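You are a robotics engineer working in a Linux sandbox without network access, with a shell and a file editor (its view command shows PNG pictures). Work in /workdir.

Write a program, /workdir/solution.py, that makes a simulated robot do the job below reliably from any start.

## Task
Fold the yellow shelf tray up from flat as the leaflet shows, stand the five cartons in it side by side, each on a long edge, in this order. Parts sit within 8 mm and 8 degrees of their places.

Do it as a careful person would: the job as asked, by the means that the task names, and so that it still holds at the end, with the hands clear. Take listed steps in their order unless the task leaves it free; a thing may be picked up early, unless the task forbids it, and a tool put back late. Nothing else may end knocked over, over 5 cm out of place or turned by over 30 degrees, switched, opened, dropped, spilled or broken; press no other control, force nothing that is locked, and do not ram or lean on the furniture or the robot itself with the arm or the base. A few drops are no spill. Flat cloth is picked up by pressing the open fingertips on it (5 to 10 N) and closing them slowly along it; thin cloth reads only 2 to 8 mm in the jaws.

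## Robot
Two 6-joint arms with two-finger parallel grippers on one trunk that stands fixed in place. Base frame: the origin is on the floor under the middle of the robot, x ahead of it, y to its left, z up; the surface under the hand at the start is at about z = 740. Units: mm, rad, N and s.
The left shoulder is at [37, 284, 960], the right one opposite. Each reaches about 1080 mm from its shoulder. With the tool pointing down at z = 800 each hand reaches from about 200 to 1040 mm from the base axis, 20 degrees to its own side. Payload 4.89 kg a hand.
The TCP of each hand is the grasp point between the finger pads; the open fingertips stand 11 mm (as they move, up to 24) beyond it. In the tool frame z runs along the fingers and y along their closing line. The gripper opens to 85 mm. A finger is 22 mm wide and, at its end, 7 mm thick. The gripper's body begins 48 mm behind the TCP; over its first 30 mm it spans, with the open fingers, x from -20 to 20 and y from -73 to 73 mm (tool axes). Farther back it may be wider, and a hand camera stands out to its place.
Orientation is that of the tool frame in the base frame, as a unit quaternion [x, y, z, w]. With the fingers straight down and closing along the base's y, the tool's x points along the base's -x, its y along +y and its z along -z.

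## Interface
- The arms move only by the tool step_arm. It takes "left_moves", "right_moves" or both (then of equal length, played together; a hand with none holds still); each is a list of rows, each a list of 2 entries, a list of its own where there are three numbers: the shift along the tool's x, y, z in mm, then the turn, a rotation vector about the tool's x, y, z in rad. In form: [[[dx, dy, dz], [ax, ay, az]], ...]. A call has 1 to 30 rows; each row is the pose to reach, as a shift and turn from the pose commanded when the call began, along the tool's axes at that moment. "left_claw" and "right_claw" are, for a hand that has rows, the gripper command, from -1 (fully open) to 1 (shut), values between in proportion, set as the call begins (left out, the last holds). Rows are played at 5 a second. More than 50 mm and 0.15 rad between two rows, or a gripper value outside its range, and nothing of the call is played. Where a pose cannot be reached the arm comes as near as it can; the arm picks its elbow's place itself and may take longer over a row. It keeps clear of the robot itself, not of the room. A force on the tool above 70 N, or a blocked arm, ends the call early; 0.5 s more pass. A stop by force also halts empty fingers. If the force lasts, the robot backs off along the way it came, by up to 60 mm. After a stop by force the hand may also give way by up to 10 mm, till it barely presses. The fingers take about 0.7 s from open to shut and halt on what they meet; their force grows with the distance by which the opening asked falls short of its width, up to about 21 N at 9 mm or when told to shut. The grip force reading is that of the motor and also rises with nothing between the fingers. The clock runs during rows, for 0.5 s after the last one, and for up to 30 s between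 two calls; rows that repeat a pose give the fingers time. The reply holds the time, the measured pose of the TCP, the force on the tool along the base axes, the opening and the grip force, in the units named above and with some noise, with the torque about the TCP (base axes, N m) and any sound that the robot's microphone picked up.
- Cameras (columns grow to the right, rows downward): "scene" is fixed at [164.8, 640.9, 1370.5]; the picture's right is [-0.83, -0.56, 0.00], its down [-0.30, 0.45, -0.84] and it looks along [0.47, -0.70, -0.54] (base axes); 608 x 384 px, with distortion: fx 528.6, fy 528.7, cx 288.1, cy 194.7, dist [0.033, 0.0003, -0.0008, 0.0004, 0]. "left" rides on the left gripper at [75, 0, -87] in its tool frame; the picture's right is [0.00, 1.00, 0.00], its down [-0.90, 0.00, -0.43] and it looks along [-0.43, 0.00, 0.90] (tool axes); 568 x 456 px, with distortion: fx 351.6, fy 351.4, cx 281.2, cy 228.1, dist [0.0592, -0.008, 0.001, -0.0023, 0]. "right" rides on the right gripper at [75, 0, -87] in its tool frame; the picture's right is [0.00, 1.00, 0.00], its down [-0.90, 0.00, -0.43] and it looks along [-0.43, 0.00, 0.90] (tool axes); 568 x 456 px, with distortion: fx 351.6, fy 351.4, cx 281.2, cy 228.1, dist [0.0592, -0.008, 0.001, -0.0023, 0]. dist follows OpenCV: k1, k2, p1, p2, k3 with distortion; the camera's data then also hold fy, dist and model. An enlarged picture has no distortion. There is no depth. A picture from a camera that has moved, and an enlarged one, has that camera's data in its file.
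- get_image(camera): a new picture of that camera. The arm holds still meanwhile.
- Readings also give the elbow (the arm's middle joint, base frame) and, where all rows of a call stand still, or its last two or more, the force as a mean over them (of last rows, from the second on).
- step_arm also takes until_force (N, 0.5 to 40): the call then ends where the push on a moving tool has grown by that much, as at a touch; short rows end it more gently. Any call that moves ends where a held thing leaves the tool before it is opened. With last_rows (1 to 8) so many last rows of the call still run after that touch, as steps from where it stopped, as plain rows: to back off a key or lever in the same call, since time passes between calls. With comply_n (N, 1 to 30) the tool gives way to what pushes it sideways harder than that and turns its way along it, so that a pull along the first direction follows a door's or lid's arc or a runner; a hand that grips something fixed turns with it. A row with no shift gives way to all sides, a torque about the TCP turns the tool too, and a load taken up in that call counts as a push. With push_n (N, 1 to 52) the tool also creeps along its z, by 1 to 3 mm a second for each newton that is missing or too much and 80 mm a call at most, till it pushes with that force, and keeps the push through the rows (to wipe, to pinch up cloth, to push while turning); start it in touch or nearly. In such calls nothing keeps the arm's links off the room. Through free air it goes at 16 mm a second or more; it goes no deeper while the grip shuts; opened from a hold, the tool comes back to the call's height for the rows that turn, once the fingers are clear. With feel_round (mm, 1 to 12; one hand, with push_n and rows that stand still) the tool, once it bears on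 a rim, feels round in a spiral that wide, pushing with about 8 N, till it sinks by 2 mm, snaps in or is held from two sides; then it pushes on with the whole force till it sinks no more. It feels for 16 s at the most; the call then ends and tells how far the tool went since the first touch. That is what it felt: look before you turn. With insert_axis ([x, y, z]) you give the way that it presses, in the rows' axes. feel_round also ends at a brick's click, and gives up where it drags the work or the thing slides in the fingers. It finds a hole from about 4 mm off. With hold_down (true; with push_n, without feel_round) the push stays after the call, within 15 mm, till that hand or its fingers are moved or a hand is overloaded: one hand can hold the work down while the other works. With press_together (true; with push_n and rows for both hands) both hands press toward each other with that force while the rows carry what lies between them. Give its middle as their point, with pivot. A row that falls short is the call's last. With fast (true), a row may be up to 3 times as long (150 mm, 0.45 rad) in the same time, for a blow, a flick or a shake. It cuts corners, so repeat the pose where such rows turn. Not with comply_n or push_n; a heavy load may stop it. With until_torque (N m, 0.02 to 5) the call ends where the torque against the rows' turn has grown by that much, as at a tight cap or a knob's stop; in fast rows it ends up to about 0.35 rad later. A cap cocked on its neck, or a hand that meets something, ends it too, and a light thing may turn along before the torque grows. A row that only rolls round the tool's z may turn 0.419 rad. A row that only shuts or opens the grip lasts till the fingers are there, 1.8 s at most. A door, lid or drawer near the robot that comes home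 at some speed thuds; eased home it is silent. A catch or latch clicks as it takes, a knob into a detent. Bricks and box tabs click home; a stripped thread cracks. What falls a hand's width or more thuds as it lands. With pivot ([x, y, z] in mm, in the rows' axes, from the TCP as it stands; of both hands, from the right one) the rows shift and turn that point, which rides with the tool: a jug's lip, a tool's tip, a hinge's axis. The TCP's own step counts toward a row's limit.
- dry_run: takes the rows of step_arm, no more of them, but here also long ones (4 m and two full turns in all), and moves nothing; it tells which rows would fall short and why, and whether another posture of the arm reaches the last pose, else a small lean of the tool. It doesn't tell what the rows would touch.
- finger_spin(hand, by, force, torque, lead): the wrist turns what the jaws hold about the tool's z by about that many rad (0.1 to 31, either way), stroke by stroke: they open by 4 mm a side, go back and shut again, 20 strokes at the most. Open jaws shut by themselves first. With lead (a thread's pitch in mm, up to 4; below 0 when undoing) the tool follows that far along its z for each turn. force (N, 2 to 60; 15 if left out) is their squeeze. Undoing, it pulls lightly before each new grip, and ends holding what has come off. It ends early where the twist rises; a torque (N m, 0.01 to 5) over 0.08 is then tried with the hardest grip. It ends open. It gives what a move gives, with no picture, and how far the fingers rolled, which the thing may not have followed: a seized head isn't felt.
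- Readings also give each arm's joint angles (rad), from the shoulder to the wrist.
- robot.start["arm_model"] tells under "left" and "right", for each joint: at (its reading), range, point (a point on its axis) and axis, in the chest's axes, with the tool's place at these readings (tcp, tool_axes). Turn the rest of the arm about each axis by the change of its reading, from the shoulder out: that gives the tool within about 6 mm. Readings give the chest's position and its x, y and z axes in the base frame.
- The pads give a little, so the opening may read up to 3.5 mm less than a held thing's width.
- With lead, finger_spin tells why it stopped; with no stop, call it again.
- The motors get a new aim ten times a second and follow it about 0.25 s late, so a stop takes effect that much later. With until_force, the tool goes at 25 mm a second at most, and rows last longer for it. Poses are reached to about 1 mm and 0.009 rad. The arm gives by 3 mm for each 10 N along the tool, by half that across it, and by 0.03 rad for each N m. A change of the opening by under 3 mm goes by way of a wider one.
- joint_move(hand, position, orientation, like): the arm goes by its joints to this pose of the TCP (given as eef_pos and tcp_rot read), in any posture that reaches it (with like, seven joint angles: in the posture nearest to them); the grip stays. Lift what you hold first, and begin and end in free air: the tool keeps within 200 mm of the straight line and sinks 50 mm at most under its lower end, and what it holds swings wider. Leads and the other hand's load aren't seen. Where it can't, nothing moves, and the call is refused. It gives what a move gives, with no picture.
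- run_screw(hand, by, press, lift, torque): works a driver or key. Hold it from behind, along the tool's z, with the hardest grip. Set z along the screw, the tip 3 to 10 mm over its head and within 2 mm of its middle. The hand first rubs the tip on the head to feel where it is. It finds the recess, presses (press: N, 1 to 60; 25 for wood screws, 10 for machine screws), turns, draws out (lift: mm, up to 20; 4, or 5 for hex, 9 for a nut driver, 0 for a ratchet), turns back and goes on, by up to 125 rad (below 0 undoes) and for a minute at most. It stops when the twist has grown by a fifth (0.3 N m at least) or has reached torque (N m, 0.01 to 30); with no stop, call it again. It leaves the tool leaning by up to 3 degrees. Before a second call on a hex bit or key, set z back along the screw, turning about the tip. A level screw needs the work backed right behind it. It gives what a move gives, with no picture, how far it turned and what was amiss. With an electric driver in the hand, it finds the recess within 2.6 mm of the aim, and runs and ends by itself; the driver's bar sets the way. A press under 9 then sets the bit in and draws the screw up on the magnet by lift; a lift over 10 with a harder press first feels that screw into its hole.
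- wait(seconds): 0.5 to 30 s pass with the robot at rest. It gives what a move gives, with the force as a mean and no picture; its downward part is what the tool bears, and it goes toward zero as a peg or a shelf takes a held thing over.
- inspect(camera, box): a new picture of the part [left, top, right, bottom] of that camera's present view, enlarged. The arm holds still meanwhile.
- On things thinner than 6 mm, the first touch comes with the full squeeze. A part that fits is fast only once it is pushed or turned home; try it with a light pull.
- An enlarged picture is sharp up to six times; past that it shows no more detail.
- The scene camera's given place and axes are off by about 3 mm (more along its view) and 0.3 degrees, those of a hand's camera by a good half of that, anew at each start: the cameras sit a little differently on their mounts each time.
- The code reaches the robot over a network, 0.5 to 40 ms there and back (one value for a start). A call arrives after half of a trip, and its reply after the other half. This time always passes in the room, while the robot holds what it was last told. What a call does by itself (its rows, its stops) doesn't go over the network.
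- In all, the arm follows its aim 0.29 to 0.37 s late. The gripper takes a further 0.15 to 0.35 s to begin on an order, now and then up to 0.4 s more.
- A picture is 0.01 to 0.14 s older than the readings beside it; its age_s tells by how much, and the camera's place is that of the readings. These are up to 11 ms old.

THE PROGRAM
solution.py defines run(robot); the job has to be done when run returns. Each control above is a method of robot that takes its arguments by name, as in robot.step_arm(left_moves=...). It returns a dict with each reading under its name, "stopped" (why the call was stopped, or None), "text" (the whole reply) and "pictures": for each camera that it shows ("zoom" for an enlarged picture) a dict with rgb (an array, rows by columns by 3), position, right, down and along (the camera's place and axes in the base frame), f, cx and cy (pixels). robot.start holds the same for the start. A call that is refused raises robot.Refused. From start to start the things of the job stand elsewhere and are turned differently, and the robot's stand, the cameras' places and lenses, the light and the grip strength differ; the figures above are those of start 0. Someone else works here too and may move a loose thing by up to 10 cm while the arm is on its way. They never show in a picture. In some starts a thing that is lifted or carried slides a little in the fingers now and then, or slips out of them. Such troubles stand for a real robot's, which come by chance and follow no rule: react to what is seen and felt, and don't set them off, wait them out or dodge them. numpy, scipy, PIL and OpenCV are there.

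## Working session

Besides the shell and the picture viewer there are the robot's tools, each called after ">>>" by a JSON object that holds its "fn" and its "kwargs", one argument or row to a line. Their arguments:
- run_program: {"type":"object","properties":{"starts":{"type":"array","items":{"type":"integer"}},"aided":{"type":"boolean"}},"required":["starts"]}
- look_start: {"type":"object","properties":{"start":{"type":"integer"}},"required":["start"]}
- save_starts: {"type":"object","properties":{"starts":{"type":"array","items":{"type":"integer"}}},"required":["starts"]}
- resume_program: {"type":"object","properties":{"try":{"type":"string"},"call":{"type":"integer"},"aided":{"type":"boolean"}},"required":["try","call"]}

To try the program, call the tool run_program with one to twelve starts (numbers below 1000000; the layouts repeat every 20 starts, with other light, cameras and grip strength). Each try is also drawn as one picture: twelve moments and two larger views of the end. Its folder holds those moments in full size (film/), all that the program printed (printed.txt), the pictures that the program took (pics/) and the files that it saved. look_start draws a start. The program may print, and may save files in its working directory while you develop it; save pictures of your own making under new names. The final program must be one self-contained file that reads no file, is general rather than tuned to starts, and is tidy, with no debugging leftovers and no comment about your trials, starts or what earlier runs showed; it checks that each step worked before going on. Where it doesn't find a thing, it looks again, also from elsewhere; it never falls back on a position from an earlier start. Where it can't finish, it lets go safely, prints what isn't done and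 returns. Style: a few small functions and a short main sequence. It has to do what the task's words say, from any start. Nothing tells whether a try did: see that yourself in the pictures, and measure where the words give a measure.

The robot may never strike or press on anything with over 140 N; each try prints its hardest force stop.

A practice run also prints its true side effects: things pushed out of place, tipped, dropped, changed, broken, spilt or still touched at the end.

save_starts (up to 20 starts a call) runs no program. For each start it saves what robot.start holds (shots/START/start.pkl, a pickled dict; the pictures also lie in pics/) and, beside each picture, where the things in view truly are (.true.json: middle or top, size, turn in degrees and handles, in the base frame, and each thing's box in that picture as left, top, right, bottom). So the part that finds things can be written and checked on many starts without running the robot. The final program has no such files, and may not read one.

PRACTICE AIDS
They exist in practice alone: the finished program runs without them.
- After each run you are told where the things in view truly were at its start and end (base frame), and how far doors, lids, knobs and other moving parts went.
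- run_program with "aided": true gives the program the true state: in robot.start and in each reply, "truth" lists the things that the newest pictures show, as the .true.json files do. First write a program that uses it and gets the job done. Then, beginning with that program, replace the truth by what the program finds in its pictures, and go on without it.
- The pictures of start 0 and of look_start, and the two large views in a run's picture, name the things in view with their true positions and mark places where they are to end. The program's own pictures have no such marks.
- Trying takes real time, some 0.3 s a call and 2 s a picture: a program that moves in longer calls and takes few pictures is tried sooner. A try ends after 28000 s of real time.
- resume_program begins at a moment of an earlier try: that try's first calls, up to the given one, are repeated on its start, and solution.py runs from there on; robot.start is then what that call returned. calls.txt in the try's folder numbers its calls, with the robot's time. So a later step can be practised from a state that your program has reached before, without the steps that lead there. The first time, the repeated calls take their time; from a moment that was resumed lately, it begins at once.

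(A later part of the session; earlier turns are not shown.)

```bash
cd /workdir; cat src/a_base.py src/b_see.py
```

```text
"""Fold the yellow shelf tray and stand the five cartons in it.

Lengths are in mm and angles in degrees; poses are 4 x 4 matrices. In the tray's frame u runs
along the tray to the robot's left, v across it toward the robot and z up from the table.
`end` is +1 for the left end (and the left hand), -1 for the right; `side` is +1 for the near
long wall, -1 for the far one.
"""
import copy
import itertools
import re

import cv2
import numpy as np
from numpy.linalg import inv, norm
from scipy.optimize import minimize
from scipy.spatial.transform import Rotation

TABLE = 740.0
HAND = {1: "left", -1: "right"}
SIGNS = (1, -1)
LONG, THICK, TALL, BAND = 198.0, 21.0, 109.0, 14.0  # a carton, and its orange band
COMB_TOP = 115.0  # height of a carton that stands in its comb
FLOOR, RIM, INSIDE = 1.6, 54.0, 54.2  # the tray's floor, its rim, half its inner width
GRIP_DEPTH = 20.0
LIFT = 45.0  # the tray is carried this high, above the combs
CLEAR = 135.0  # fingertips at this height pass over everything on the table
MATCH = 0.06  # the least fit of a carton to a picture that counts


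class Trouble(Exception):
    """A step did not go as it should."""


# ---------------------------------------------------------------- geometry

def shift(x=0.0, y=0.0, z=0.0):
    pose = np.eye(4)
    pose[:3, 3] = x, y, z
    return pose


def turn(axis, angle):
    pose, (i, j) = np.eye(4), {"x": (1, 2), "y": (2, 0), "z": (0, 1)}[axis]
    pose[i, i] = pose[j, j] = cos(angle)
    pose[j, i], pose[i, j] = sin(angle), -sin(angle)
    return pose


def sin(angle):
    return np.sin(np.radians(angle))


def cos(angle):
    return np.cos(np.radians(angle))


def on_table(x, y, yaw):
    return shift(x, y, TABLE) @ turn("z", yaw)


def heading(pose):
    return np.degrees(np.arctan2(pose[1, 0], pose[0, 0])) % 360


def apply(pose, points):
    return np.asarray(points, float) @ pose[:3, :3].T + pose[:3, 3]


def finger_reach(jaws):
    """How far the fingertips stand beyond the TCP at this opening."""
    return np.sqrt(57.5 ** 2 - (jaws / 2 - 5.7) ** 2) - 33.2


def tips(u, v, z, facing=90, jaws=0, lean=0):
    """Tool pose with the fingertips' middle at (u, v, z) and the camera out toward `facing`."""
    return (shift(u, v, z) @ turn("y", lean) @ turn("z", facing) @ turn("x", 180)
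            @ shift(z=-finger_reach(jaws)))


def toward(end):
    return 90 - 90 * end


def row(origin, pose):
    step = inv(origin) @ pose
    return [step[:3, 3], Rotation.from_matrix(step[:3, :3]).as_rotvec()]


def subdivide(pose, waypoints, step):
    poses = []
    for goal in waypoints:
        slide, spin = row(pose, goal)
        count = int(max(norm(slide) / step, norm(spin) / 0.13)) + 1
        for part in np.arange(1, count + 1) / count:
            between = shift(*slide * part)
            between[:3, :3] = Rotation.from_rotvec(spin * part).as_matrix()
            poses.append(pose @ between)
        pose = goal
    return poses


# ---------------------------------------------------------------- the arms

class Arms:
    """Absolute moves on top of the robot's relative rows."""

    def __init__(self, robot):
        self.robot, self.reply, self.clicks = robot, robot.start, 0
        self.aim = {end: self.measured(end) for end in SIGNS}
        self.home = {end: on_table(620, 340 * end, 180) for end in SIGNS}
        self.holding, self.carton = {end: None for end in SIGNS}, None

    def call(self, control, **arguments):
        try:
            reply = getattr(self.robot, control)(**arguments)
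        except self.robot.Refused as refusal:
            raise Trouble(f"the robot refused a call ({refusal})") from None
        self.reply = {**self.reply, **reply}
        self.clicks += reply["text"].count("click")

    def measured(self, end):
        pose = shift(*self.reply[HAND[end] + "_eef_pos"])
        pose[:3, :3] = Rotation.from_quat(self.reply[HAND[end] + "_tcp_rot"]).as_matrix()
        return pose

    def opening(self, end):
        return self.reply[HAND[end] + "_grip_width"]

    def move(self, end, waypoints, jaws=None, step=40, slack=15, **options):
        """Go through the waypoints; False if the touch asked for by until_force came first."""
        if jaws is not None:
            options[HAND[end] + "_claw"], self.holding[end] = 1 - jaws / 42.5, None
        poses = subdivide(self.aim[end], waypoints, step)
        while poses:
            part = poses[:30]
            options[HAND[end] + "_moves"] = [[r.tolist() for r in row(self.aim[end], pose)] for pose in part]
            self.call("step_arm", **options)
            stop = self.reply["stopped"] or ""
            short = norm(self.measured(end)[:3, 3] - part[-1][:3, 3])
            self.aim[end] = self.measured(end) if stop or short > 15 or "push_n" in options else part[-1]
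            if self.holding[end] and ("left the tool" in stop or self.opening(end) < 0.5):
                thing, self.holding[end] = self.holding[end], None
                raise Trouble(f"the {thing} slipped out of the {HAND[end]} hand")
            if "as was asked" in stop:
                return False
            if "left the tool" in stop:
                played = re.search(r"row (\d+)", stop)
                poses = subdivide(self.aim[end], poses[int(played[1]) - 1 if played else len(part):], step)
            elif stop or (short > slack and "push_n" not in options):
                raise Trouble(f"a move of the {HAND[end]} hand ended early ({stop or 'it fell short'})")
            else:
                poses = poses[30:]
        return True

    def stay(self, end, rows=4, **options):
        return self.move(end, [self.aim[end]] * rows, **options)

    def nudge(self, end, offset, **options):
        return self.move(end, [shift(*offset) @ self.aim[end]], **options)

    def grip(self, end, least, most, thing):
        self.stay(end, jaws=0)
        if not least < self.opening(end) < most:
            raise Trouble(f"the {HAND[end]} hand missed the {thing}")
        self.holding[end] = thing

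    def back_off(self, end, offset=(0, 0, 50)):
        """Leave a pressing contact, after which only the measured pose is known."""
        self.move(end, [shift(*offset) @ self.aim[end]] * 2, step=25, slack=40)
        self.aim[end] = self.measured(end)

    def travel(self, end, goal, jaws=None, slack=15):
        """Rise, cross over (never spinning the camera past the far side) and come down to goal."""
        level = TABLE + CLEAR + finger_reach(0) + (TALL - GRIP_DEPTH) * bool(self.holding[end])
        start, over = (shift(z=max(0, level - pose[2, 3])) @ pose for pose in (self.aim[end], goal))
        if start[2, 3] > self.aim[end][2, 3] + 1:
            self.move(end, [start], slack=40)
        path = [over, goal]
        if abs(heading(start) - heading(over)) > 150:
            middle = (start[:3, 3] + over[:3, 3]) / 2
            path.insert(0, shift(*middle) @ turn("z", (heading(start) + heading(over)) / 2) @ turn("x", 180))
        self.move(end, path, jaws, slack=slack)

    def view(self, end):
        """Take a picture once the hand has come to rest; the next move starts from there."""
        self.call("wait", seconds=0.6)
        self.call("get_image", camera=HAND[end])
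        self.aim[end] = self.measured(end)
        return View(self.reply["pictures"][HAND[end]], self.aim[end], self.opening(end))

    def hover(self, end, place, height, facing=0):
        """Hold the hand where its camera has a place in full view, clear of the fingers."""
        goal = place @ tips(22 * cos(facing), 22 * sin(facing), height, facing, 85)
        slide, spin = row(self.aim[end], goal)
        if norm(slide) > 4 or norm(spin) > 0.03:
            self.travel(end, goal, None if self.holding[end] else 85, slack=150)

    def park(self, end):
        """Wait above this hand's cartons."""
        self.hover(end, self.home[end], 370)


# ---------------------------------------------------------------- seeing

class View:
    """A hand camera's picture, undistorted, doubled in size and sorted into colours."""

    def __init__(self, picture, tool, jaws):
        lens = np.array([[picture["f"], 0, picture["cx"]], [0, picture.get("fy", picture["f"]), picture["cy"]], [0, 0, 1]])
        large = np.array([[2, 0, 0.5], [0, 2, 0.5], [0, 0, 1]]) @ lens
        size = 2 * picture["rgb"].shape[1], 2 * picture["rgb"].shape[0]
        maps = cv2.initUndistortRectifyMap(lens, np.array(picture.get("dist", [0.0] * 5)), None, large, size, cv2.CV_32F)
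        rgb = cv2.remap(np.float32(picture["rgb"]), *maps, cv2.INTER_LINEAR, borderMode=cv2.BORDER_REPLICATE)
        self.rgb, self.tool, self.eye = cv2.GaussianBlur(rgb, (0, 0), 1.2), tool, np.array(picture["position"])
        self.matrix = large @ np.array([picture["right"], picture["down"], picture["along"]])
        tip = self.project(apply(tool, [(14, s * max(jaws / 2 - 4, 0), finger_reach(jaws)) for s in SIGNS]))
        self.free = cv2.remap(np.ones(picture["rgb"].shape[:2], np.uint8), *maps, cv2.INTER_NEAREST)
        self.free[[0, -1]] = self.free[:, [0, -1]] = 0
        self.free[int(tip[0, 1]):, :int(tip[1, 0]) + 1] = self.free[int(tip[0, 1]):, int(tip[0, 0]):] = 0
        red, green, blue = np.moveaxis(self.rgb, 2, 0)
        self.warm = np.clip(((red - blue) / (red + blue + 30) - 0.12) / 0.3, 0, 1)
        self.grey = np.percentile(green[(self.warm < 0.1) & (self.free > 0)], 60)
        self.dark, black = (np.clip((limit - green / self.grey) / 0.2, 0, 1) * (1 - self.warm) for limit in (0.75, 0.6))
        self.layers = np.dstack([self.warm, self.dark, red / self.grey, self.free]) * self.free[..., None]
        self.for_tray, self.for_carton = 2 * self.warm + 0.7 * self.dark - 1, 2 * (self.warm + black) - 1

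    def project(self, points):
        rays = (points - self.eye) @ self.matrix.T
        return np.clip(rays[..., :2] / np.maximum(rays[..., 2:], 1), -8000, 8000)

    def draw(self, pose, faces):
        mask = np.zeros(self.free.shape, np.uint8)
        for face in faces:
            cv2.fillPoly(mask, [np.int32(self.project(apply(pose, face)) * 16 + 0.5)], 1, shift=4)
        return mask

    def sample(self, image, points):
        return cv2.remap(image, self.project(points).astype(np.float32), None, cv2.INTER_LINEAR,
                         borderMode=cv2.BORDER_REPLICATE)


def climb(score, start, scales, sizes=(8, 4, 2, 1, 0.5, 0.25)):
    """Pattern search for the values that score highest."""
    best = np.array(start, float)
    record, steps = score(best), [sign * step for step in np.diag(scales) if step.any() for sign in SIGNS]
    for size in sizes:
        before = None
        while before != record:
            before = record
            for step in steps:
                value = score(best + size * step)
                if value > record:
                    best, record = best + size * step, value
    return best


def plan_grid(height, cell=2.5):
    x, y = np.meshgrid(np.arange(200, 1100, cell), np.arange(-700, 700, cell), indexing="ij")
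    return np.dstack([x, y, np.full_like(x, TABLE + height)])


def patches(mask, grid, least):
    """The places (x, y) in each large patch of a mask on the grid, the largest first."""
    mask = cv2.morphologyEx(np.uint8(mask), cv2.MORPH_CLOSE, np.ones((3, 3)))
    _, labels, stats, _ = cv2.connectedComponentsWithStats(cv2.morphologyEx(mask, cv2.MORPH_OPEN, np.ones((5, 5))))
    cell = grid[1, 0, 0] - grid[0, 0, 0]
    return [grid[labels == i][:, :2] for i in np.argsort(-stats[:, 4]) if i and stats[i, 4] * cell ** 2 > least]


class Tray:
    """Where the tray is and how far each of its panels is bent."""

    def __init__(self):
        self.place = None
        self.walls = {side: 0.0 for side in SIGNS}
        self.ears = {(end, side): 0.0 for end in SIGNS for side in SIGNS}
        self.ends = {end: [0.0, 0.0] for end in SIGNS}  # the outer wall, and the inner one against it
        self.tabs = {end: 0 for end in SIGNS}  # how many have clicked home
        self.walls_to_do = list(SIGNS)
        self.loose_walls, self.loose_ends = set(), set()  # bent, but not yet locked
        self.bends = {}  # how far each wall and ear has been bent
        self.cartons = 0

    @property
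    def pose(self):
        return on_table(*self.place)

    def slot(self, number):
        """The pose of the carton with this number, counted from the far wall."""
        return self.pose @ shift(0, (THICK + 0.2) * (number + 0.5) - INSIDE, FLOOR + TALL)

    def wall_points(self, side, points, angle):
        """Points (u, distance from the crease, distance inward) of a long wall in the tray's frame."""
        return apply(shift(0, 55, 0.8) @ turn("x", angle), points) * (1, side, 1)

    def ear_points(self, end, side, outline, angle):
        points = [((105.4 + out * cos(angle)) * end, up, out * sin(angle)) for out, up in outline]
        return self.wall_points(side, points, self.walls[side])

    def faces(self):
        faces = [[(107.7 * end, 55 * side, FLOOR) for end, side in ((1, 1), (1, -1), (-1, -1), (-1, 1))]]
        for side, angle in self.walls.items():
            faces.append(self.wall_points(side, [(106, 0, 0), (106, 51.5, 0), (-106, 51.5, 0), (-106, 0, 0)], angle))
        for (end, side), angle in self.ears.items():
            outline = [(0, 2), (47.1, 2), (51.1, 6), (51.1, 34), (26.6, 48.3), (0, 50.3)]
            faces.append(self.ear_points(end, side, outline, angle))
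        for end, (outer, inner) in self.ends.items():
            u, z = 107.7, 0.8
            for length, angle, root, tip in ((52, outer, 55.7, 55.7), (4.9, outer + inner / 2, 55.7, 55.7),
                                             (50, outer + inner, 52.5, 49.7)):
                u2, z2 = u + length * cos(angle), z + length * sin(angle)
                faces.append([(u * end, root, z), (u2 * end, tip, z2), (u2 * end, -tip, z2), (u * end, -root, z)])
                u, z = u2, z2
        return faces

    def outline(self):
        """Points (u, v, z, 0) along the edges of all panels."""
        points = np.vstack([np.linspace(a, b, int(norm(np.subtract(a, b)) / 25) + 1, endpoint=False)
                            for face in self.faces()[1:] for a, b in zip(face, np.roll(face, 1, axis=0))])
        return np.c_[points, np.zeros(len(points))]


def box_faces(margin=0):
    """A carton's top and sides; its frame is in the middle of its top, with x toward the band."""
    ring = [(a * (LONG / 2 + margin), b * (THICK / 2 + margin)) for a, b in ((-1, -1), (-1, 1), (1, 1), (1, -1))]
    sides = [[(*a, 0), (*b, 0), (*b, -TALL), (*a, -TALL)] for a, b in zip(ring, ring[1:] + ring[:1])]
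    return [[(*corner, 0) for corner in ring]] + sides


def silhouettes(view, tray):
    """The pixels that the tray and the cartons in it should cover."""
    stack = view.draw(np.eye(4), [apply(tray.slot(number), face) for number in range(tray.cartons) for face in box_faces()])
    return view.draw(tray.pose, tray.faces()) & ~stack & view.free, stack & view.free


def cover(view, tray):
    """How well the tray, as it is thought to be, explains the picture."""
    return sum(cv2.mean(evidence, mask)[0] * cv2.countNonZero(mask)
               for evidence, mask in zip((view.for_tray, view.for_carton), silhouettes(view, tray)))


def misfit(view, tray):
    """The share of the tray's expected picture in which the table shows instead."""
    mask = cv2.erode(np.bitwise_or(*silhouettes(view, tray)), np.ones((7, 7)))
    table = cv2.morphologyEx(1 - view.warm - view.dark, cv2.MORPH_OPEN, np.ones((9, 9)))
    return cv2.mean(table, mask)[0] if cv2.countNonZero(mask) > 5000 else 1.0


def fit_tray(view, tray, walls=(), ends=()):
    """Fit the tray's place together with the angles of these walls; either may have changed most."""
    def score(values):
        tray.place, wall_angles, end_angles = np.split(values, (3, 3 + len(walls)))
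        tray.walls.update(zip(walls, np.clip(wall_angles, 0, 100)))
        tray.ends.update(zip(ends, np.clip(end_angles.reshape(-1, 2), 0, (90, 180))))
        return cover(view, tray)

    values = np.concatenate([tray.place, [tray.walls[side] for side in walls], *[tray.ends[end] for end in ends]])
    scales, of_place = np.array([1, 1, 0.4] + [3] * (len(values) - 3)), np.arange(len(values)) < 3
    starts = [climb(score, values, scales * of_place, (16, 8, 4, 2))]
    if ends:
        shapes = itertools.product(range(0, 91, 15), range(0, 181, 30))
        starts.append(max((np.r_[values[:-2], shape] for shape in shapes), key=score))
    elif walls:
        starts.append(climb(score, values, scales * ~of_place, (16, 8, 4, 2)))
    score(max((climb(score, start, scales, (4, 2, 1, 0.5, 0.25)) for start in starts), key=score))


def fit_rims(view, tray):
    """Measure the near wall and the ears by their dashed cut edges; an ear that sticks out, by its outline."""
    red = view.rgb[..., 0]
    lines = view.free * (1 - red / (cv2.morphologyEx(red, cv2.MORPH_CLOSE, np.ones((9, 9))) + 1))

    def by_edge(angles, edge):
        darkness = view.sample(lines, apply(tray.pose, [edge(angle) for angle in angles]))
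        dashes = np.sqrt(np.abs(darkness[:, 3:] - darkness[:, :-3]))
        return angles[np.argmax(dashes.mean(axis=1) ** 2 * darkness.mean(axis=1) ** 0.5)]

    def outline(ear, angle):
        tray.ears[ear] = angle
        return cover(view, tray)

    for side in (side for side in tray.loose_walls if tray.walls[side] > 60):
        rim = [(u, 51.5, 0) for u in range(-95, 96)]
        if side == 1:
            tray.walls[side] = by_edge(np.arange(60, 105, 0.5), lambda angle: tray.wall_points(side, rim, angle))
        rim = [(out, np.interp(out, (0, 26.6, 51.1), (50.3, 48.3, 34))) for out in range(5, 50)]
        for ear in ((end, side) for end in SIGNS if end not in tray.loose_ends and not tray.tabs[end]):
            best, angle = max((outline(ear, angle), angle) for angle in range(-60, 31, 3))
            if best < outline(ear, 90) + 300:
                angle = by_edge(np.arange(-10, 106), lambda angle: tray.ear_points(*ear, rim, angle))
            tray.ears[ear] = angle


def find_leaflet(views):
    """The leaflet's foot, as the line x = a + b y behind which nothing may go."""
    grid = plan_grid(0)
    white = np.max([view.sample(view.free * view.rgb.min(axis=2) / view.grey, grid) for view in views], axis=0) > 1.2
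    found = patches(white & (grid[..., 0] > 550), grid, 6000)
    if not found:
        return None
    x, y = np.vstack(found).T
    lines = [(np.percentile(x - slope * y, 0.2), slope) for slope in np.arange(-0.4, 0.4, 0.01)]
    return max(lines, key=lambda line: np.sum(np.abs(x - line[1] * y - line[0] - 4) < 6))


def spot_tray(views, leaflet):
    grid = plan_grid(FLOOR)
    warm = np.max([view.sample(view.free * view.warm, grid) for view in views], axis=0) > 0.5
    found = patches(warm & (grid[..., 0] < leaflet[0] + leaflet[1] * grid[..., 1] + 5), grid, 5000)
    if found:
        (x, y), (a, b), angle = cv2.minAreaRect(np.float32(found[0]))
        return np.array([x, y, (angle + 90 * (a < b)) % 180])


def survey(arms, tray):
    """Look over the table from high up, from one place after another till the tray is found."""
    views = []
    for x in (490, 620, 390):
        for end in SIGNS:
            arms.hover(end, on_table(x, 220 * end, 180), 450)
        views = [arms.view(end) for end in SIGNS if not arms.holding[end]] + views
        leaflet = find_leaflet(views)
        tray.place = spot_tray(views, leaflet) if leaflet else None
        if tray.place is not None:
            return leaflet
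    raise Trouble("the tray and its leaflet were not found")


def find_tray(arms, tray):
    """Measure the tray from straight above; where it is not found there, search the table."""
    for _ in range(5):
        end = 1 if tray.place[1] > 0 else -1
        end = -end if arms.holding[end] else end
        arms.park(-end)
        arms.hover(end, tray.pose, 260, facing=90)
        view, expected, shape = arms.view(end), tray.place, (dict(tray.walls), dict(tray.ends))
        fit_tray(view, tray, tray.loose_walls, tray.loose_ends)
        moved = np.any(np.abs(tray.place - expected) > (12, 12, 6))
        if not moved:
            fit_rims(view, tray)
            if misfit(view, tray) < 0.05 + 0.02 * tray.cartons:
                return view
        if not moved or misfit(view, tray) > 0.2:
            tray.walls, tray.ends = shape
            survey(arms, tray)
    raise Trouble("the tray does not look as it should")


def check_tray(view, tray):
    """Make sure that the tray has not been moved since it was measured."""
    seen = copy.copy(tray)
    fit_tray(view, seen)
    gain = (cover(view, seen) - cover(view, tray)) / (cv2.countNonZero(silhouettes(view, tray)[0]) + 50000)
    if gain > 0.12 and np.any(np.abs(seen.place - tray.place) > (10, 10, 5)):
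        raise Trouble("the tray is not where it was")


def carton_match(view, poses, gap):
    """How well the band, the line of print and the edges of a carton's top at each pose fit the picture."""
    def look(xs, ys):
        points = np.array([(x, y, 0, 1) for x in xs for y in ys])
        return np.moveaxis(view.sample(view.layers, (points @ np.swapaxes(poses, 1, 2))[..., :3]), 2, 0)

    def mean_seen(values, *looks):
        seen = np.prod([layers[3] for layers in looks], axis=0) > 0.99
        return np.maximum(np.sum(seen * values, axis=1), 0) / np.maximum(seen.sum(axis=1), 15)

    band, rest = (look([LONG / 2 - BAND + way * gap], np.linspace(-8, 8, 5)) for way in SIGNS)
    match = (band[0] * np.clip(band[2] - rest[2], 0, 1)).mean(axis=1) ** 0.5
    middle, left, right = (look(np.r_[-90:-52:2, -7:78:2], [y]) for y in (0, -7, 7))
    ridge = np.clip(middle[2] / (np.maximum(left[2], right[2]) + 0.01) - 1, -0.3, 0.4)
    match *= mean_seen(ridge, middle, left, right) * mean_seen(left[1] + right[1], left, right)
    for side in SIGNS:
        inner, outer = (look(range(-96, 97, 3), [side * (THICK / 2 - way * gap)]) for way in SIGNS)
        match *= 0.3 + mean_seen(np.abs(inner[2] - outer[2]) ** 0.5, inner, outer)
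    return match


def refine_carton(view, pose, reach, gap):
    """Fit the place of an upright carton within reach of a pose; gives the pose and how well it matches."""
    moved = lambda x, y, yaw: pose @ shift(x, y) @ turn("z", yaw)
    grid = np.array(list(itertools.product(np.linspace(-reach, reach, 15), repeat=3))) * (1, 1, 0.5)
    coarse = carton_match(view, np.array([moved(*values) for values in grid]), 2 * gap)
    values = climb(lambda v: carton_match(view, moved(*v)[None], gap)[0], grid[coarse.argmax()],
                   (gap, gap, gap / 2), (2, 1, 0.5, 0.2))
    return moved(*values), coarse.max()


def stack_stands(view, tray):
    """Whether the top of each carton in the tray shows where it should."""
    for slot in map(tray.slot, range(tray.cartons)):
        top, match = refine_carton(view, slot, 9, 1.2)
        if match < MATCH or abs((inv(slot) @ top)[1, 3]) > 7:
            return False
    return True


def cartons_in(view, home):
    """The poses of the cartons that stand in a comb near home."""
    grid = plan_grid(COMB_TOP)
    near = norm(grid[..., :2] - home[:2, 3], axis=2) < 330
    warm, dark = np.moveaxis(view.sample(view.layers, grid)[..., :2], 2, 0)
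    bands = grid[near & (cv2.erode(warm, np.ones((3, 3))) > 0.5) & (cv2.dilate(dark, np.ones((13, 13))) > 0.5)]
    poses = []
    for yaw in range(126, 236, 2) if len(bands) else ():
        spine = np.outer(np.linspace(-180, -14, 9), (cos(yaw), sin(yaw), 0))
        _, dark, _, seen = view.sample(view.layers, bands[:30000, None] + spine).sum(axis=1).T
        poses += [shift(*band) @ turn("z", yaw) @ shift((BAND - LONG) / 2) for band in bands[:30000][dark > np.maximum(0.7 * seen, 3)]]
    poses, found = np.reshape(poses, (-1, 4, 4)), []
    match = np.concatenate([carton_match(view, poses[i:i + 5000], 2.5) for i in range(0, len(poses), 5000)] + [[]])
    while len(poses) and match.max() > MATCH / 2:
        pose, quality = refine_carton(view, poses[match.argmax()], 6, 1.2)
        if quality > MATCH:
            found.append(pose)
        offsets = apply(inv(poses[match.argmax()]), poses[:, :3, 3])
        apart = (np.abs(offsets[:, 1]) > 38) | (np.abs(offsets[:, 0]) > LONG)
        poses, match = poses[apart], match[apart]
    return found


def find_cartons(arms, tray):
    """The cartons that still stand in each hand's comb, sought from one place after another."""
    found, homes = {end: [] for end in SIGNS}, dict(arms.home)
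    for ahead, aside in ((0, 0), (-110, 0), (-210, 0), (130, 0), (0, 130), (-170, 130), (0, -110)):
        for end in SIGNS:
            centre, part = (arms.home[end], 0.25) if found[end] else (homes[end], 1)
            arms.hover(end, shift(part * ahead, part * aside * end) @ centre, 370)
            seen = [pose for pose in cartons_in(arms.view(end), centre) if norm(pose[:2, 3] - tray.place[:2]) > 100]
            if seen and len(seen) >= len(found[end]):
                found[end], arms.home[end] = seen, on_table(*np.mean(seen, axis=0)[:2, 3], 180)
        if len(found[1]) + len(found[-1]) + tray.cartons >= 5:
            break
    return found
```

```bash
cd /workdir; cat src/c_plan.py src/d_fold.py
```

```text
# ---------------------------------------------------------------- finding room

def hand_balls(jaws, *stations):
    """Balls (u, v, z, radius) that cover a hand at each of these poses."""
    finger = [(jaws / 2 + 3, finger_reach(jaws) - 10, 12), (jaws / 2 + 12, -18, 18), (43 + jaws / 7, -62, 20)]
    hand = np.array([(0, s * y, h, r) for s in SIGNS for y, h, r in finger]
                    + [(0, 0, -110, 42), (0, 0, -170, 42), (0, 0, -240, 50), (-40, 0, -101, 19), (80, 0, -99, 20)])
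    return np.vstack([np.c_[apply(station, hand[:, :3]), hand[:, 3]] for station in stations])


def floor_hold(end, side=None):
    """Where a hand holds the floor: open, away from the long wall of this side, or else shut, near its end."""
    return tips(56 * end, -28 * side, 0, 90, 85) if side else tips(62 * end, 0, 0, toward(end))


def wall_room(side):
    return np.vstack([hand_balls(0, *[tips(70 * end, 126 * side, 0) for end in SIGNS]),
                      hand_balls(85, *[floor_hold(end, side) for end in SIGNS])])


def ear_room(end):
    return hand_balls(0, floor_hold(-end), *[behind_ear(end, side, a) for side in SIGNS for a in (-70, -5, 45)])


def end_room(end):
    return np.vstack([hand_balls(0, floor_hold(-end), tips(234 * end, 0, 0, toward(-end))),
                      hand_balls(40, tips(135 * end, 0, 47, 90, 40, 35 * end))])


class Bench:
    """What stands round the tray, and the room that it leaves."""

    def __init__(self):
        self.leaflet, self.cartons = None, []
        self.front = None  # the table is known to reach this near

    def look(self, arms, tray):
        self.cartons = sum(find_cartons(arms, tray).values(), [])
        if len(self.cartons) < 5:
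            raise Trouble("not all cartons were found")

    def clearance(self, balls, places):
        """For each place (x, y, yaw) of the tray, how far its balls stay from cartons, combs and leaflet."""
        u, v, z, radius = balls.T
        x0, y0, yaw = np.atleast_2d(places).T[:, :, None]
        x, y = x0 + cos(yaw) * u - sin(yaw) * v, y0 + sin(yaw) * u + cos(yaw) * v
        gap = (self.leaflet[0] + self.leaflet[1] * y - x + 0.3 * z) / 1.08
        for carton in self.cartons:
            along, across = (np.abs((x - carton[0, 3]) * carton[0, i] + (y - carton[1, 3]) * carton[1, i]) for i in (0, 1))
            for length, width, top in ((LONG / 2, THICK / 2, COMB_TOP), (75, 28, 30)):
                beyond = [np.maximum(d, 0) ** 2 for d in (along - length, across - width, z - top)]
                gap = np.minimum(gap, np.sqrt(beyond[0] + beyond[1] + beyond[2]))
        return (gap - radius).min(axis=1)

    def best_place(self, tray, balls):
        """The place to work in: roomy, square to the robot, on the table and with a free way to it."""
        here, outline = tray.place, tray.outline()
        places = np.array([(here[0] + dx, here[1] + dy, 90 + yaw) for dx in range(-120, 121, 10)
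                           for dy in range(-160, 161, 10) for yaw in range(-36, 37, 6)])
        u, v, _, margin = np.vstack([outline, balls[balls[:, 2] < 15]]).T  # fingertips need the table too
        front = (places[:, :1] + cos(places[:, 2:]) * u - sin(places[:, 2:]) * v - margin).min(axis=1)
        places = places[(front >= self.front) & (np.abs(skew(places)) < 36)]
        room = np.minimum(self.clearance(balls, places), self.clearance(outline, places) + 10)
        merit = (np.minimum(room, 40) - 0.04 * norm(places[:, :2] - here[:2], axis=1)
                 - 0.2 * np.abs(places[:, 2] - 90) - 0.5 * np.maximum(stretch(places) - 810, 0))
        lifted = outline + [0, 0, LIFT - 12, 0]
        needed = min(8, self.clearance(lifted, here)[0] - 1)
        for place in places[np.argsort(-merit)]:
            if self.clearance(lifted, np.linspace(here, place, 15)).min() >= needed:
                return place
        raise Trouble("there is no free place for the tray")


def stretch(place):
    """How far a place is from the farther shoulder."""
    return np.hypot(place[..., 0] - 60, np.abs(place[..., 1]) + 420)


def skew(place):
    """How far the tray is turned from square to the line of sight."""
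    return place[..., 2] - 90 - np.degrees(np.arctan2(place[..., 1], place[..., 0]))


def carry_tray(arms, tray, place):
    """Move the tray by a long wall that stands."""
    side = 1 if tray.walls[1] > 70 else -1
    end = 1 if tray.place[1] > 0 else -1
    grip = tips(0, 56 * side, 10, toward(end))
    arms.park(-end)
    take_station(arms, tray, end, grip, jaws=40)
    arms.grip(end, 0.5, 6, "tray")
    way = [on_table(*step) @ shift(z=LIFT) @ grip for step in np.linspace(tray.place, place, 5)]
    tray.place = place
    arms.move(end, way, step=20)
    arms.move(end, [tray.pose @ grip], step=4, until_force=4)
    arms.stay(end, jaws=40)


def make_room(arms, tray, bench, balls):
    """Move the tray if the hands would come too near anything at their next work."""
    room = bench.clearance(balls, tray.place)[0]
    awkward = abs(skew(tray.place)) > 39 or stretch(tray.place) > 850
    if (room < 15 or awkward) and max(tray.walls.values()) > 70:
        place = bench.best_place(tray, balls)
        if bench.clearance(balls, place)[0] > room + 4 or awkward:
            carry_tray(arms, tray, place)
            find_tray(arms, tray)
    if bench.clearance(balls, tray.place)[0] < 3:
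        raise Trouble("the hands have no room beside the tray")


# ---------------------------------------------------------------- folding

def take_station(arms, tray, end, station, jaws):
    """Bring a hand down to a pose in the tray's frame, once it sees that the tray is still there."""
    goal = tray.pose @ station
    arms.travel(end, shift(z=70) @ goal, jaws)
    check_tray(arms.view(end), tray)
    arms.move(end, [goal], step=20)


def touch_down(arms, end):
    missed = arms.nudge(end, (0, 0, -14), step=2.5, until_force=2.5)
    if missed or arms.aim[end][2, 3] - finger_reach(arms.opening(end)) > TABLE + 6:
        raise Trouble(f"the {HAND[end]} hand did not feel the table where it should")


def hold_floor(arms, tray, end, side=None):
    """Press the tray's floor to the table, and keep pressing. Half open fingers would buckle."""
    jaws = 85 if side else 0
    take_station(arms, tray, end, shift(z=8) @ floor_hold(end, side), jaws)
    touch_down(arms, end)
    arms.stay(end, 5, push_n=35, hold_down=True)


def lift_edge(arms, end, outward, force, first, last):
    """Press the shut fingers on a panel's edge and follow an arc, slowly at first, so that friction raises it."""
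    push = dict(push_n=force, insert_axis=(-outward @ arms.aim[end][:3, :3]).round(3).tolist())
    arms.stay(end, 6, **push)
    angles = first + (last - first) * np.linspace(0, 1, 18) ** 1.6
    arc = [51.5 * (outward * cos(angle + 3) + (0, 0, sin(angle))) for angle in angles]
    arms.move(end, [shift(*point - arc[0]) @ arms.aim[end] for point in arc[1:]], **push)


def peel(arms, tray, end, edge, outward, facing, first_lift, second_lift):
    """Raise a flat panel till it stays a little open, then take it up again from lower down."""
    edge, outward = np.array([*edge, 0.0]), np.array([*outward, 0.0])
    take_station(arms, tray, end, tips(*(edge + 19 * outward + (0, 0, 8)), facing), jaws=0)
    touch_down(arms, end)
    ground, outward = arms.aim[end], tray.pose[:3, :3] @ outward
    arms.nudge(end, -8 * outward - (0, 0, 0.8), step=3)
    lift_edge(arms, end, outward, *first_lift)
    arms.call("wait", seconds=3)
    arms.back_off(end, 30 * outward - (0, 0, 8))
    arms.move(end, [shift(*(0, 0, 2) + gap * outward) @ ground for gap in (2, 2, 2, -8)], step=15)
    lift_edge(arms, end, outward, *second_lift)


def crease(arms, end, path, way_back):
    """Bend a panel well past square and hold it there, so that it springs back to square."""
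    arms.move(end, path, step=7)
    arms.call("wait", seconds=10)
    arms.move(end, path[::-1][:way_back], step=10)
    arms.nudge(end, (0, 0, 50))


def fold_wall(arms, tray, side, bend):
    end = side if skew(tray.place) <= 0 else -side  # the pairing that keeps the arms apart
    arms.park(end)
    hold_floor(arms, tray, -end, side)
    tray.loose_walls.add(side)
    at = lambda v, z, u=70: tips(u * end, (v + 11) * side, z)
    if tray.walls[side] < 45:
        peel(arms, tray, end, (25 * end, 106.5 * side), (0, side), 90, (13, 0, 36), (9, 12, 48))
        rise = [at(74, 38, 25), at(65, 38, 25), at(65, 38)]
    else:
        take_station(arms, tray, end, at(96, 24), jaws=0)
        rise = [at(87, 33), at(74, 38), at(65, 38)]
    arms.move(end, [tray.pose @ pose for pose in rise], step=7)
    crease(arms, end, [tray.pose @ at(55 + 39 * cos(a), 39 * sin(a)) for a in np.linspace(76, bend, 7)], 7)
    arms.back_off(-end)
    tray.walls[side] = 90
    tray.ears[1, side] = tray.ears[-1, side] = -21


def behind_ear(end, side, angle):
    """Tool pose on an ear's arc. It leans back so that only the fingertips push: higher up the ear jams."""
    radius, lean = np.interp(angle, (45, 90), (41, 35.5)), np.interp(angle, (-45, -5), (0, 15))
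    back = np.degrees(np.arctan2(cos(angle + 20) * side, sin(angle + 20) * end))
    return (shift((105.4 + radius * cos(angle)) * end, (55 - radius * sin(angle)) * side, 9)
            @ turn("z", back) @ turn("y", lean) @ turn("z", -back) @ tips(0, 0, 0))


def square_walls(arms, tray, end):
    for side in SIGNS:
        arms.travel(end, tray.pose @ tips(75 * end, 84 * side, 28), jaws=0)
        arms.move(end, [tray.pose @ tips(75 * end, 64 * side, 28)], step=2, until_force=3)
        arms.move(end, [tray.pose @ tips(75 * end, 76 * side, z) for z in (28, 70)])
        tray.walls[side] = 90


def fold_ears(arms, tray, end, bends):
    arms.park(end)
    hold_floor(arms, tray, -end)
    for side, bend in bends.items():
        start = 10 if tray.ears[end, side] > 60 else -70
        take_station(arms, tray, end, behind_ear(end, side, start), jaws=0)
        crease(arms, end, [tray.pose @ behind_ear(end, side, a) for a in np.linspace(start, bend, 12)], 6)
        tray.ears[end, side] = 90
    square_walls(arms, tray, end)
    arms.back_off(-end)


def behind_end(tray, end, places):
    """Tool poses with the edge of the shut fingertips at each (u, z), outside the end wall."""
    return [tray.pose @ tips((u + 11) * end, 0, max(z, 3), toward(-end)) for u, z in places]


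def raise_end(arms, tray, end):
    """Swing the whole flap up round its first crease, and bend it till it no longer hangs outward.

    The finger has to rise with the flap: friction on a level push holds the outer wall down."""
    outer, inner = tray.ends[end]
    out, up = (52 * part(outer) + 55 * part(outer + inner) for part in (cos, sin))
    if out > 80 and up < 25:
        peel(arms, tray, end, (214.5 * end, 0), (end, 0), toward(-end), (8, 0, 52), (6, 12, 34))
        radius, start = 97, 26
    else:
        take_station(arms, tray, end, tips(232 * end, 0, 4, toward(-end)), jaws=0)
        radius, start = np.hypot(out, up) - 6, np.degrees(np.arctan2(up, out))
    if outer + inner < 90:
        arc = [(107.7 + radius * cos(a), radius * sin(a) - 22) for a in np.linspace(start, 82, 8)]
        arms.move(end, behind_end(tray, end, arc + [(115, 73), (104, 72), (90, 60), (112, 64), (165, 64)]), step=6)
        arms.move(end, behind_end(tray, end, [(165, 24)]), step=15)
        tray.ends[end] = [40, 60]


def crease_ridge(arms, tray, end):
    """Stand the outer wall up and wipe over its top, lest the inner crease alone take all the bend."""
    arc = [(107.7 + 52 * cos(a), 52 * sin(a) - 12) for a in np.linspace(tray.ends[end][0], 82, 8)]
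    arms.move(end, behind_end(tray, end, arc + [(110, 50), (109, 58)]), step=6)
    arms.move(end, behind_end(tray, end, [(102, 58), (97, 49)]), step=3)
    arms.call("wait", seconds=5)
    arms.move(end, behind_end(tray, end, [(112, 62)]) + [tray.pose @ tips(121 * end, 0, 62)], step=6)
    arms.aim[end] = arms.measured(end)


def straddle(tray, end, u, z, jaws, lean=0):
    """Tool pose with the jaws across the end wall and the tip of the outer pad at (u, z)."""
    return tray.pose @ tips((u - jaws / 2 * cos(lean)) * end, 0, z + jaws / 2 * sin(lean), 90, jaws, lean * end)


def roll_inner_wall(arms, tray, end):
    """One finger stands the outer wall up while the other turns the inner wall down."""
    swing = [straddle(tray, end, 113 + 46.5 * cos(a), 62 - 46.5 * sin(a), 40, a) for a in range(0, 36, 7)]
    upright = [straddle(tray, end, 110, 37, 40, a) for a in range(35, -1, -7)]
    arms.move(end, swing[:1], jaws=40, step=8)
    arms.move(end, swing[1:] + upright + [straddle(tray, end, 110, 24, 40)], step=7)


def lock_end(arms, tray, end):
    """Pinch the double wall shut, then stroke it downward till both tabs click into their slots."""
    for jaws, z in ((30, 22), (21, 14), (13, 12), (6, 12)):
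        arms.move(end, [straddle(tray, end, 109.2, z, jaws)] * 2, jaws=jaws if jaws > 6 else 0, step=4)
    if arms.opening(end) < 4.5:
        raise Trouble("the end wall is not between the fingers")
    for _ in range(3):
        if arms.clicks - tray.tabs[-end] < 2:
            arms.stay(end, 2, jaws=14)
            arms.nudge(end, (0, 0, 16), step=8)
            arms.stay(end, 2, jaws=3)
            arms.nudge(end, (0, 0, -16), step=2, until_force=25)
    arms.stay(end, 3, jaws=22)
    arms.back_off(end, (0, 0, 60))


def fold_end(arms, tray, end):
    arms.park(end)
    hold_floor(arms, tray, -end)
    if min(tray.walls.values()) < 84:
        square_walls(arms, tray, end)
    tray.loose_ends.add(end)
    if tray.ends[end][0] < 72:
        raise_end(arms, tray, end)
        crease_ridge(arms, tray, end)
        roll_inner_wall(arms, tray, end)
    else:
        take_station(arms, tray, end, inv(tray.pose) @ straddle(tray, end, 112, 24, 40), jaws=40)
    lock_end(arms, tray, end)
    tray.ends[end] = [90, 180]
    arms.back_off(-end)
```

```bash
cd /workdir; cat src/e_load.py src/f_main.py
```

```text
# ---------------------------------------------------------------- loading

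GRIP = tips(10, 0, -GRIP_DEPTH, 0, THICK)  # the tool in the carton's frame; the camera just sees the band


class Held:
    """A carton in the hand, whose print shows how it has slid since it was gripped."""

    def __init__(self, view):
        self.origin = refine_carton(view, view.tool @ inv(GRIP), 5, 0.4)[0]
        x, y, _ = apply(GRIP @ inv(view.tool) @ self.origin, (50, 0, 0))  # its best seen part; the pads set its yaw
        self.gripped = self.pose = inv(GRIP) @ shift(x - 50, y)
        self.misses = 0  # how often it has met the tray's rim
        self.prints = {blur: self.top_print(view, self.pose, blur) for blur in (4, 1)}

    @staticmethod
    def top_print(view, pose, blur):
        x, y = np.meshgrid(np.arange(-35, 92, 0.5), np.arange(-8, 8.1, 0.5))
        patch = np.log(view.sample(view.rgb, apply(view.tool @ pose, np.dstack([x, y, 0 * x])))[..., 0] + 10)
        patch = np.tanh(8 * (cv2.GaussianBlur(patch, (0, 0), blur) - cv2.GaussianBlur(patch, (0, 0), 4 + 2 * blur)))
        return patch / norm(patch)

    def update(self, view):
        """Find the carton's pose in the tool's frame anew."""
        slid = lambda v: self.gripped @ shift(40 + v[0], v[1] / 4, v[2]) @ turn("y", v[3]) @ shift(-40)
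        unlike = lambda v, blur: -np.sum(self.top_print(view, slid(v), blur) * self.prints[blur])
        guesses = itertools.product(range(-15, 16, 3), [0], range(-18, 10, 3), range(-15, 16, 3))
        values = min(guesses, key=lambda v: unlike(v, 4))
        for blur in self.prints:
            simplex = values + blur * np.eye(5, 4)
            values = minimize(unlike, values, (blur,), "Nelder-Mead", options=dict(initial_simplex=simplex, xatol=0.02)).x
        if unlike(values, 1) > -0.5:
            raise Trouble("the carton hangs askew in the hand")
        self.pose = slid(values)


def pick_carton(arms, end, carton):
    arms.travel(end, shift(z=GRIP_DEPTH + 20) @ carton @ GRIP, jaws=42)
    carton, match = refine_carton(arms.view(end), carton, 9, 0.7)
    if match < MATCH:
        raise Trouble("the carton is not where it was")
    arms.move(end, [shift(z=GRIP_DEPTH + 6) @ carton @ GRIP])
    if not arms.move(end, [carton @ GRIP], step=5, until_force=5):
        raise Trouble("a finger met the carton's top")
    arms.grip(end, THICK - 4, THICK + 3, "carton")
    arms.carton = Held(arms.view(end))
    arms.nudge(end, (0, 0, 35), step=12)


def sight(arms, tray, end):
    """Hold the carton beside the tray, and measure both in one picture."""
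    arms.travel(end, tray.pose @ shift(30, 125, CLEAR + TALL) @ inv(arms.carton.pose))
    view, bare = arms.view(end), copy.copy(tray)
    arms.carton.update(view)
    for carton in [view.tool @ arms.carton.pose] + [tray.slot(number) for number in range(tray.cartons)]:
        view.free &= ~view.draw(carton, box_faces(2.5))
    bare.cartons = 0
    fit_tray(view, bare)
    if misfit(view, bare) > 0.08 or np.any(np.abs(bare.place - tray.place) > (12, 12, 5)):
        raise Trouble("the tray is not where it was")
    tray.place = bare.place


def stand_carton(arms, tray, end):
    """Lower the carton beside the others, slide its foot up to them and let it settle.

    It leans away to leave room for the finger, but so little that it rights itself. The last
    one has no such room: it finds its gap by sliding first, and sinks the rest of the way."""
    sight(arms, tray, end)
    carton, last = arms.carton, tray.cartons == 4
    along, lean = (0, 2.5, -2.5, 5, -5)[carton.misses % 5], 7 if tray.cartons and not last else 0

    def at(aside, rise):
        foot = shift(0, THICK / 2, -TALL)
        return tray.slot(tray.cartons) @ shift(along, aside, rise) @ foot @ turn("x", -lean) @ inv(carton.pose @ foot)

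    arms.move(end, [at(10, CLEAR)], step=20)
    if not arms.move(end, [at(10, RIM + 12)], step=5, until_force=4):
        raise Trouble("the carton met its neighbour")
    carton.update(arms.view(end))
    rise = finger_reach(THICK) - carton.pose[2, 3] + 3 if last else 2
    if last:
        arms.move(end, [at(10, RIM + 6), at(-5, RIM + 6), at(-4, RIM + 6)], step=3)
    arms.move(end, [at(-4 if last else 10, rise)], step=4, until_force=4)
    carton.update(arms.view(end))
    feet = apply(arms.measured(end) @ carton.pose, [(s * LONG / 2, 0, -TALL) for s in SIGNS])
    if feet[:, 2].max() > TABLE + FLOOR + rise + 8:
        carton.misses += 1
        raise Trouble("the carton did not go down into the tray")
    if not last:
        for way in (-14, 2.5):
            arms.nudge(end, way * tray.pose[:3, 1], step=3)
    arms.stay(end, 5, jaws=THICK + 4)
    tray.cartons += 1
    arms.move(end, [arms.aim[end] @ shift(z=-height) for height in (25, 50)], step=8)


def straighten(arms, tray):
    """Push the last carton upright, should it lean toward the near wall or rest on it."""
    end, face = 1 if tray.place[1] > 0 else -1, tray.cartons * THICK - INSIDE
    leans = np.linspace(np.degrees(np.arctan2(INSIDE - face, RIM)) + 15, 0, 8)
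    arc = [tips(0, face + 14 + TALL * sin(a), max(TALL * cos(a) - 14, RIM + 6), toward(end)) for a in leans]
    arms.park(-end)
    take_station(arms, tray, end, arc[0], jaws=0)
    arms.move(end, [tray.pose @ pose for pose in arc[1:]], step=4, until_force=6)
    arms.nudge(end, 8 * tray.pose[:3, 1])


def put_back(arms, end):
    """Stand the carton in its comb again."""
    goal = arms.carton.origin @ inv(arms.carton.pose)
    arms.travel(end, shift(z=40) @ goal)
    arms.move(end, [goal], step=4, until_force=4)
    arms.stay(end, jaws=THICK + 12)


# ---------------------------------------------------------------- the job

def look_around(arms, tray, bench):
    bench.leaflet = survey(arms, tray)
    find_tray(arms, tray)
    bench.look(arms, tray)
    bench.front = min([apply(tray.pose, tray.outline()[:, :3])[:, 0].min()] + [c[0, 3] - 90 for c in bench.cartons]) + 15


def next_bend(tray, panel, angle, first, most):
    """How far to bend a panel: a little more each time that it sprang back too far."""
    again = panel in tray.bends and angle > 60
    tray.bends[panel] = min(most, tray.bends[panel] + (92 - angle) / 0.6) if again else first
    return tray.bends[panel]


def raise_wall(arms, tray, bench):
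    """Stand up one more long wall, the roomier one first."""
    bench.look(arms, tray)
    side = max(tray.walls_to_do,
               key=lambda side: (side in tray.loose_walls, bench.clearance(wall_room(side), tray.place)[0]))
    if tray.walls[side] < 86:
        make_room(arms, tray, bench, wall_room(side))
        fold_wall(arms, tray, side, next_bend(tray, side, tray.walls[side], 156, 166))
        find_tray(arms, tray)
    if tray.walls[side] < 86:
        raise Trouble("the long wall has sprung back")
    tray.walls_to_do.remove(side)


def turn_ears(arms, tray, bench, end):
    bench.look(arms, tray)
    make_room(arms, tray, bench, ear_room(end))
    ears = {side: tray.ears[end, side] for side in SIGNS}
    fold_ears(arms, tray, end, {side: next_bend(tray, (end, side), angle, 134, 150) for side, angle in ears.items()
                                if angle < 78 or (end, side) not in tray.bends})
    find_tray(arms, tray)
    if min(tray.ears[end, side] for side in SIGNS) < 78 or min(tray.walls.values()) < 84:
        raise Trouble("an ear or its wall has sprung back")


def close_end(arms, tray, bench):
    """Fold and lock one more end wall, the roomier one first."""
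    bench.look(arms, tray)
    end = max((end for end in SIGNS if not tray.tabs[end]),
              key=lambda end: (end in tray.loose_ends, bench.clearance(end_room(end), tray.place)[0]))
    make_room(arms, tray, bench, end_room(end))
    fold_end(arms, tray, end)
    find_tray(arms, tray)
    if arms.clicks == tray.tabs[-end] or tray.ends[end][0] < 72:
        raise Trouble("the end wall has not locked")
    tray.tabs[end], tray.ends[end] = arms.clicks - tray.tabs[-end], [90, 180]
    tray.loose_ends.clear()
    if all(tray.tabs.values()):
        tray.walls, tray.loose_walls = {side: 90 for side in SIGNS}, set()


def load_carton(arms, tray, bench, standing):
    """Stand one more carton in the tray."""
    if tray.cartons == standing:
        if not any(arms.holding.values()):
            found = find_cartons(arms, tray)
            end = 1 if found[1] else -1
            if not found[end]:
                raise Trouble("no carton stands in a comb")
            pick_carton(arms, end, min(found[end], key=lambda carton: norm(carton[:2, 3] - tray.place[:2])))
        end = 1 if arms.holding[1] else -1
        arms.park(-end)
        stand_carton(arms, tray, end)
    else:
        straighten(arms, tray)
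    if not stack_stands(find_tray(arms, tray), tray):
        raise Trouble("the cartons do not stand side by side in the tray")


def withdraw(arms):
    """Raise both hands, the higher one first; only a carton stays in the jaws."""
    for end in sorted(SIGNS, key=lambda end: -arms.aim[end][2, 3]):
        if arms.holding[end] == "tray":
            arms.nudge(end, (0, 0, -LIFT), step=5, until_force=2)
        if arms.holding[end] != "carton" and 1 < arms.opening(end) < 30:
            arms.stay(end, jaws=arms.opening(end) + 8, slack=40)
        arms.back_off(end)
        arms.park(end)


def persist(arms, tray, bench, step, *arguments):
    """Do a step; after a trouble raise the hands, look at the tray again and try anew."""
    for attempt in range(6):
        try:
            if attempt:
                withdraw(arms)
            if attempt and tray.place is not None:
                find_tray(arms, tray)
            step(arms, tray, bench, *arguments)
            return True
        except Trouble as trouble:
            print(f"Trouble: {trouble}.")
    return False


def let_go(arms):
    """Leave both hands empty and clear of everything."""
    try:
        for end in SIGNS:
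            if arms.holding[end] == "carton":
                put_back(arms, end)
        withdraw(arms)
    except Trouble as trouble:
        print(f"Not done: clearing the hands ({trouble}).")


STEPS = {"finding the things": (look_around,),
         "the first long wall": (raise_wall,), "the second long wall": (raise_wall,),
         "the left ears": (turn_ears, 1), "the right ears": (turn_ears, -1),
         "the first end wall": (close_end,), "the second end wall": (close_end,),
         **{f"carton {number + 1}": (load_carton, number) for number in range(5)}}


def run(robot):
    arms, tray, bench, to_do = Arms(robot), Tray(), Bench(), list(STEPS)
    while to_do and persist(arms, tray, bench, *STEPS[to_do[0]]):
        to_do.pop(0)
    let_go(arms)
    print(f"Not done: {', '.join(to_do)}." if to_do else "The tray is folded and holds the five cartons.")
```

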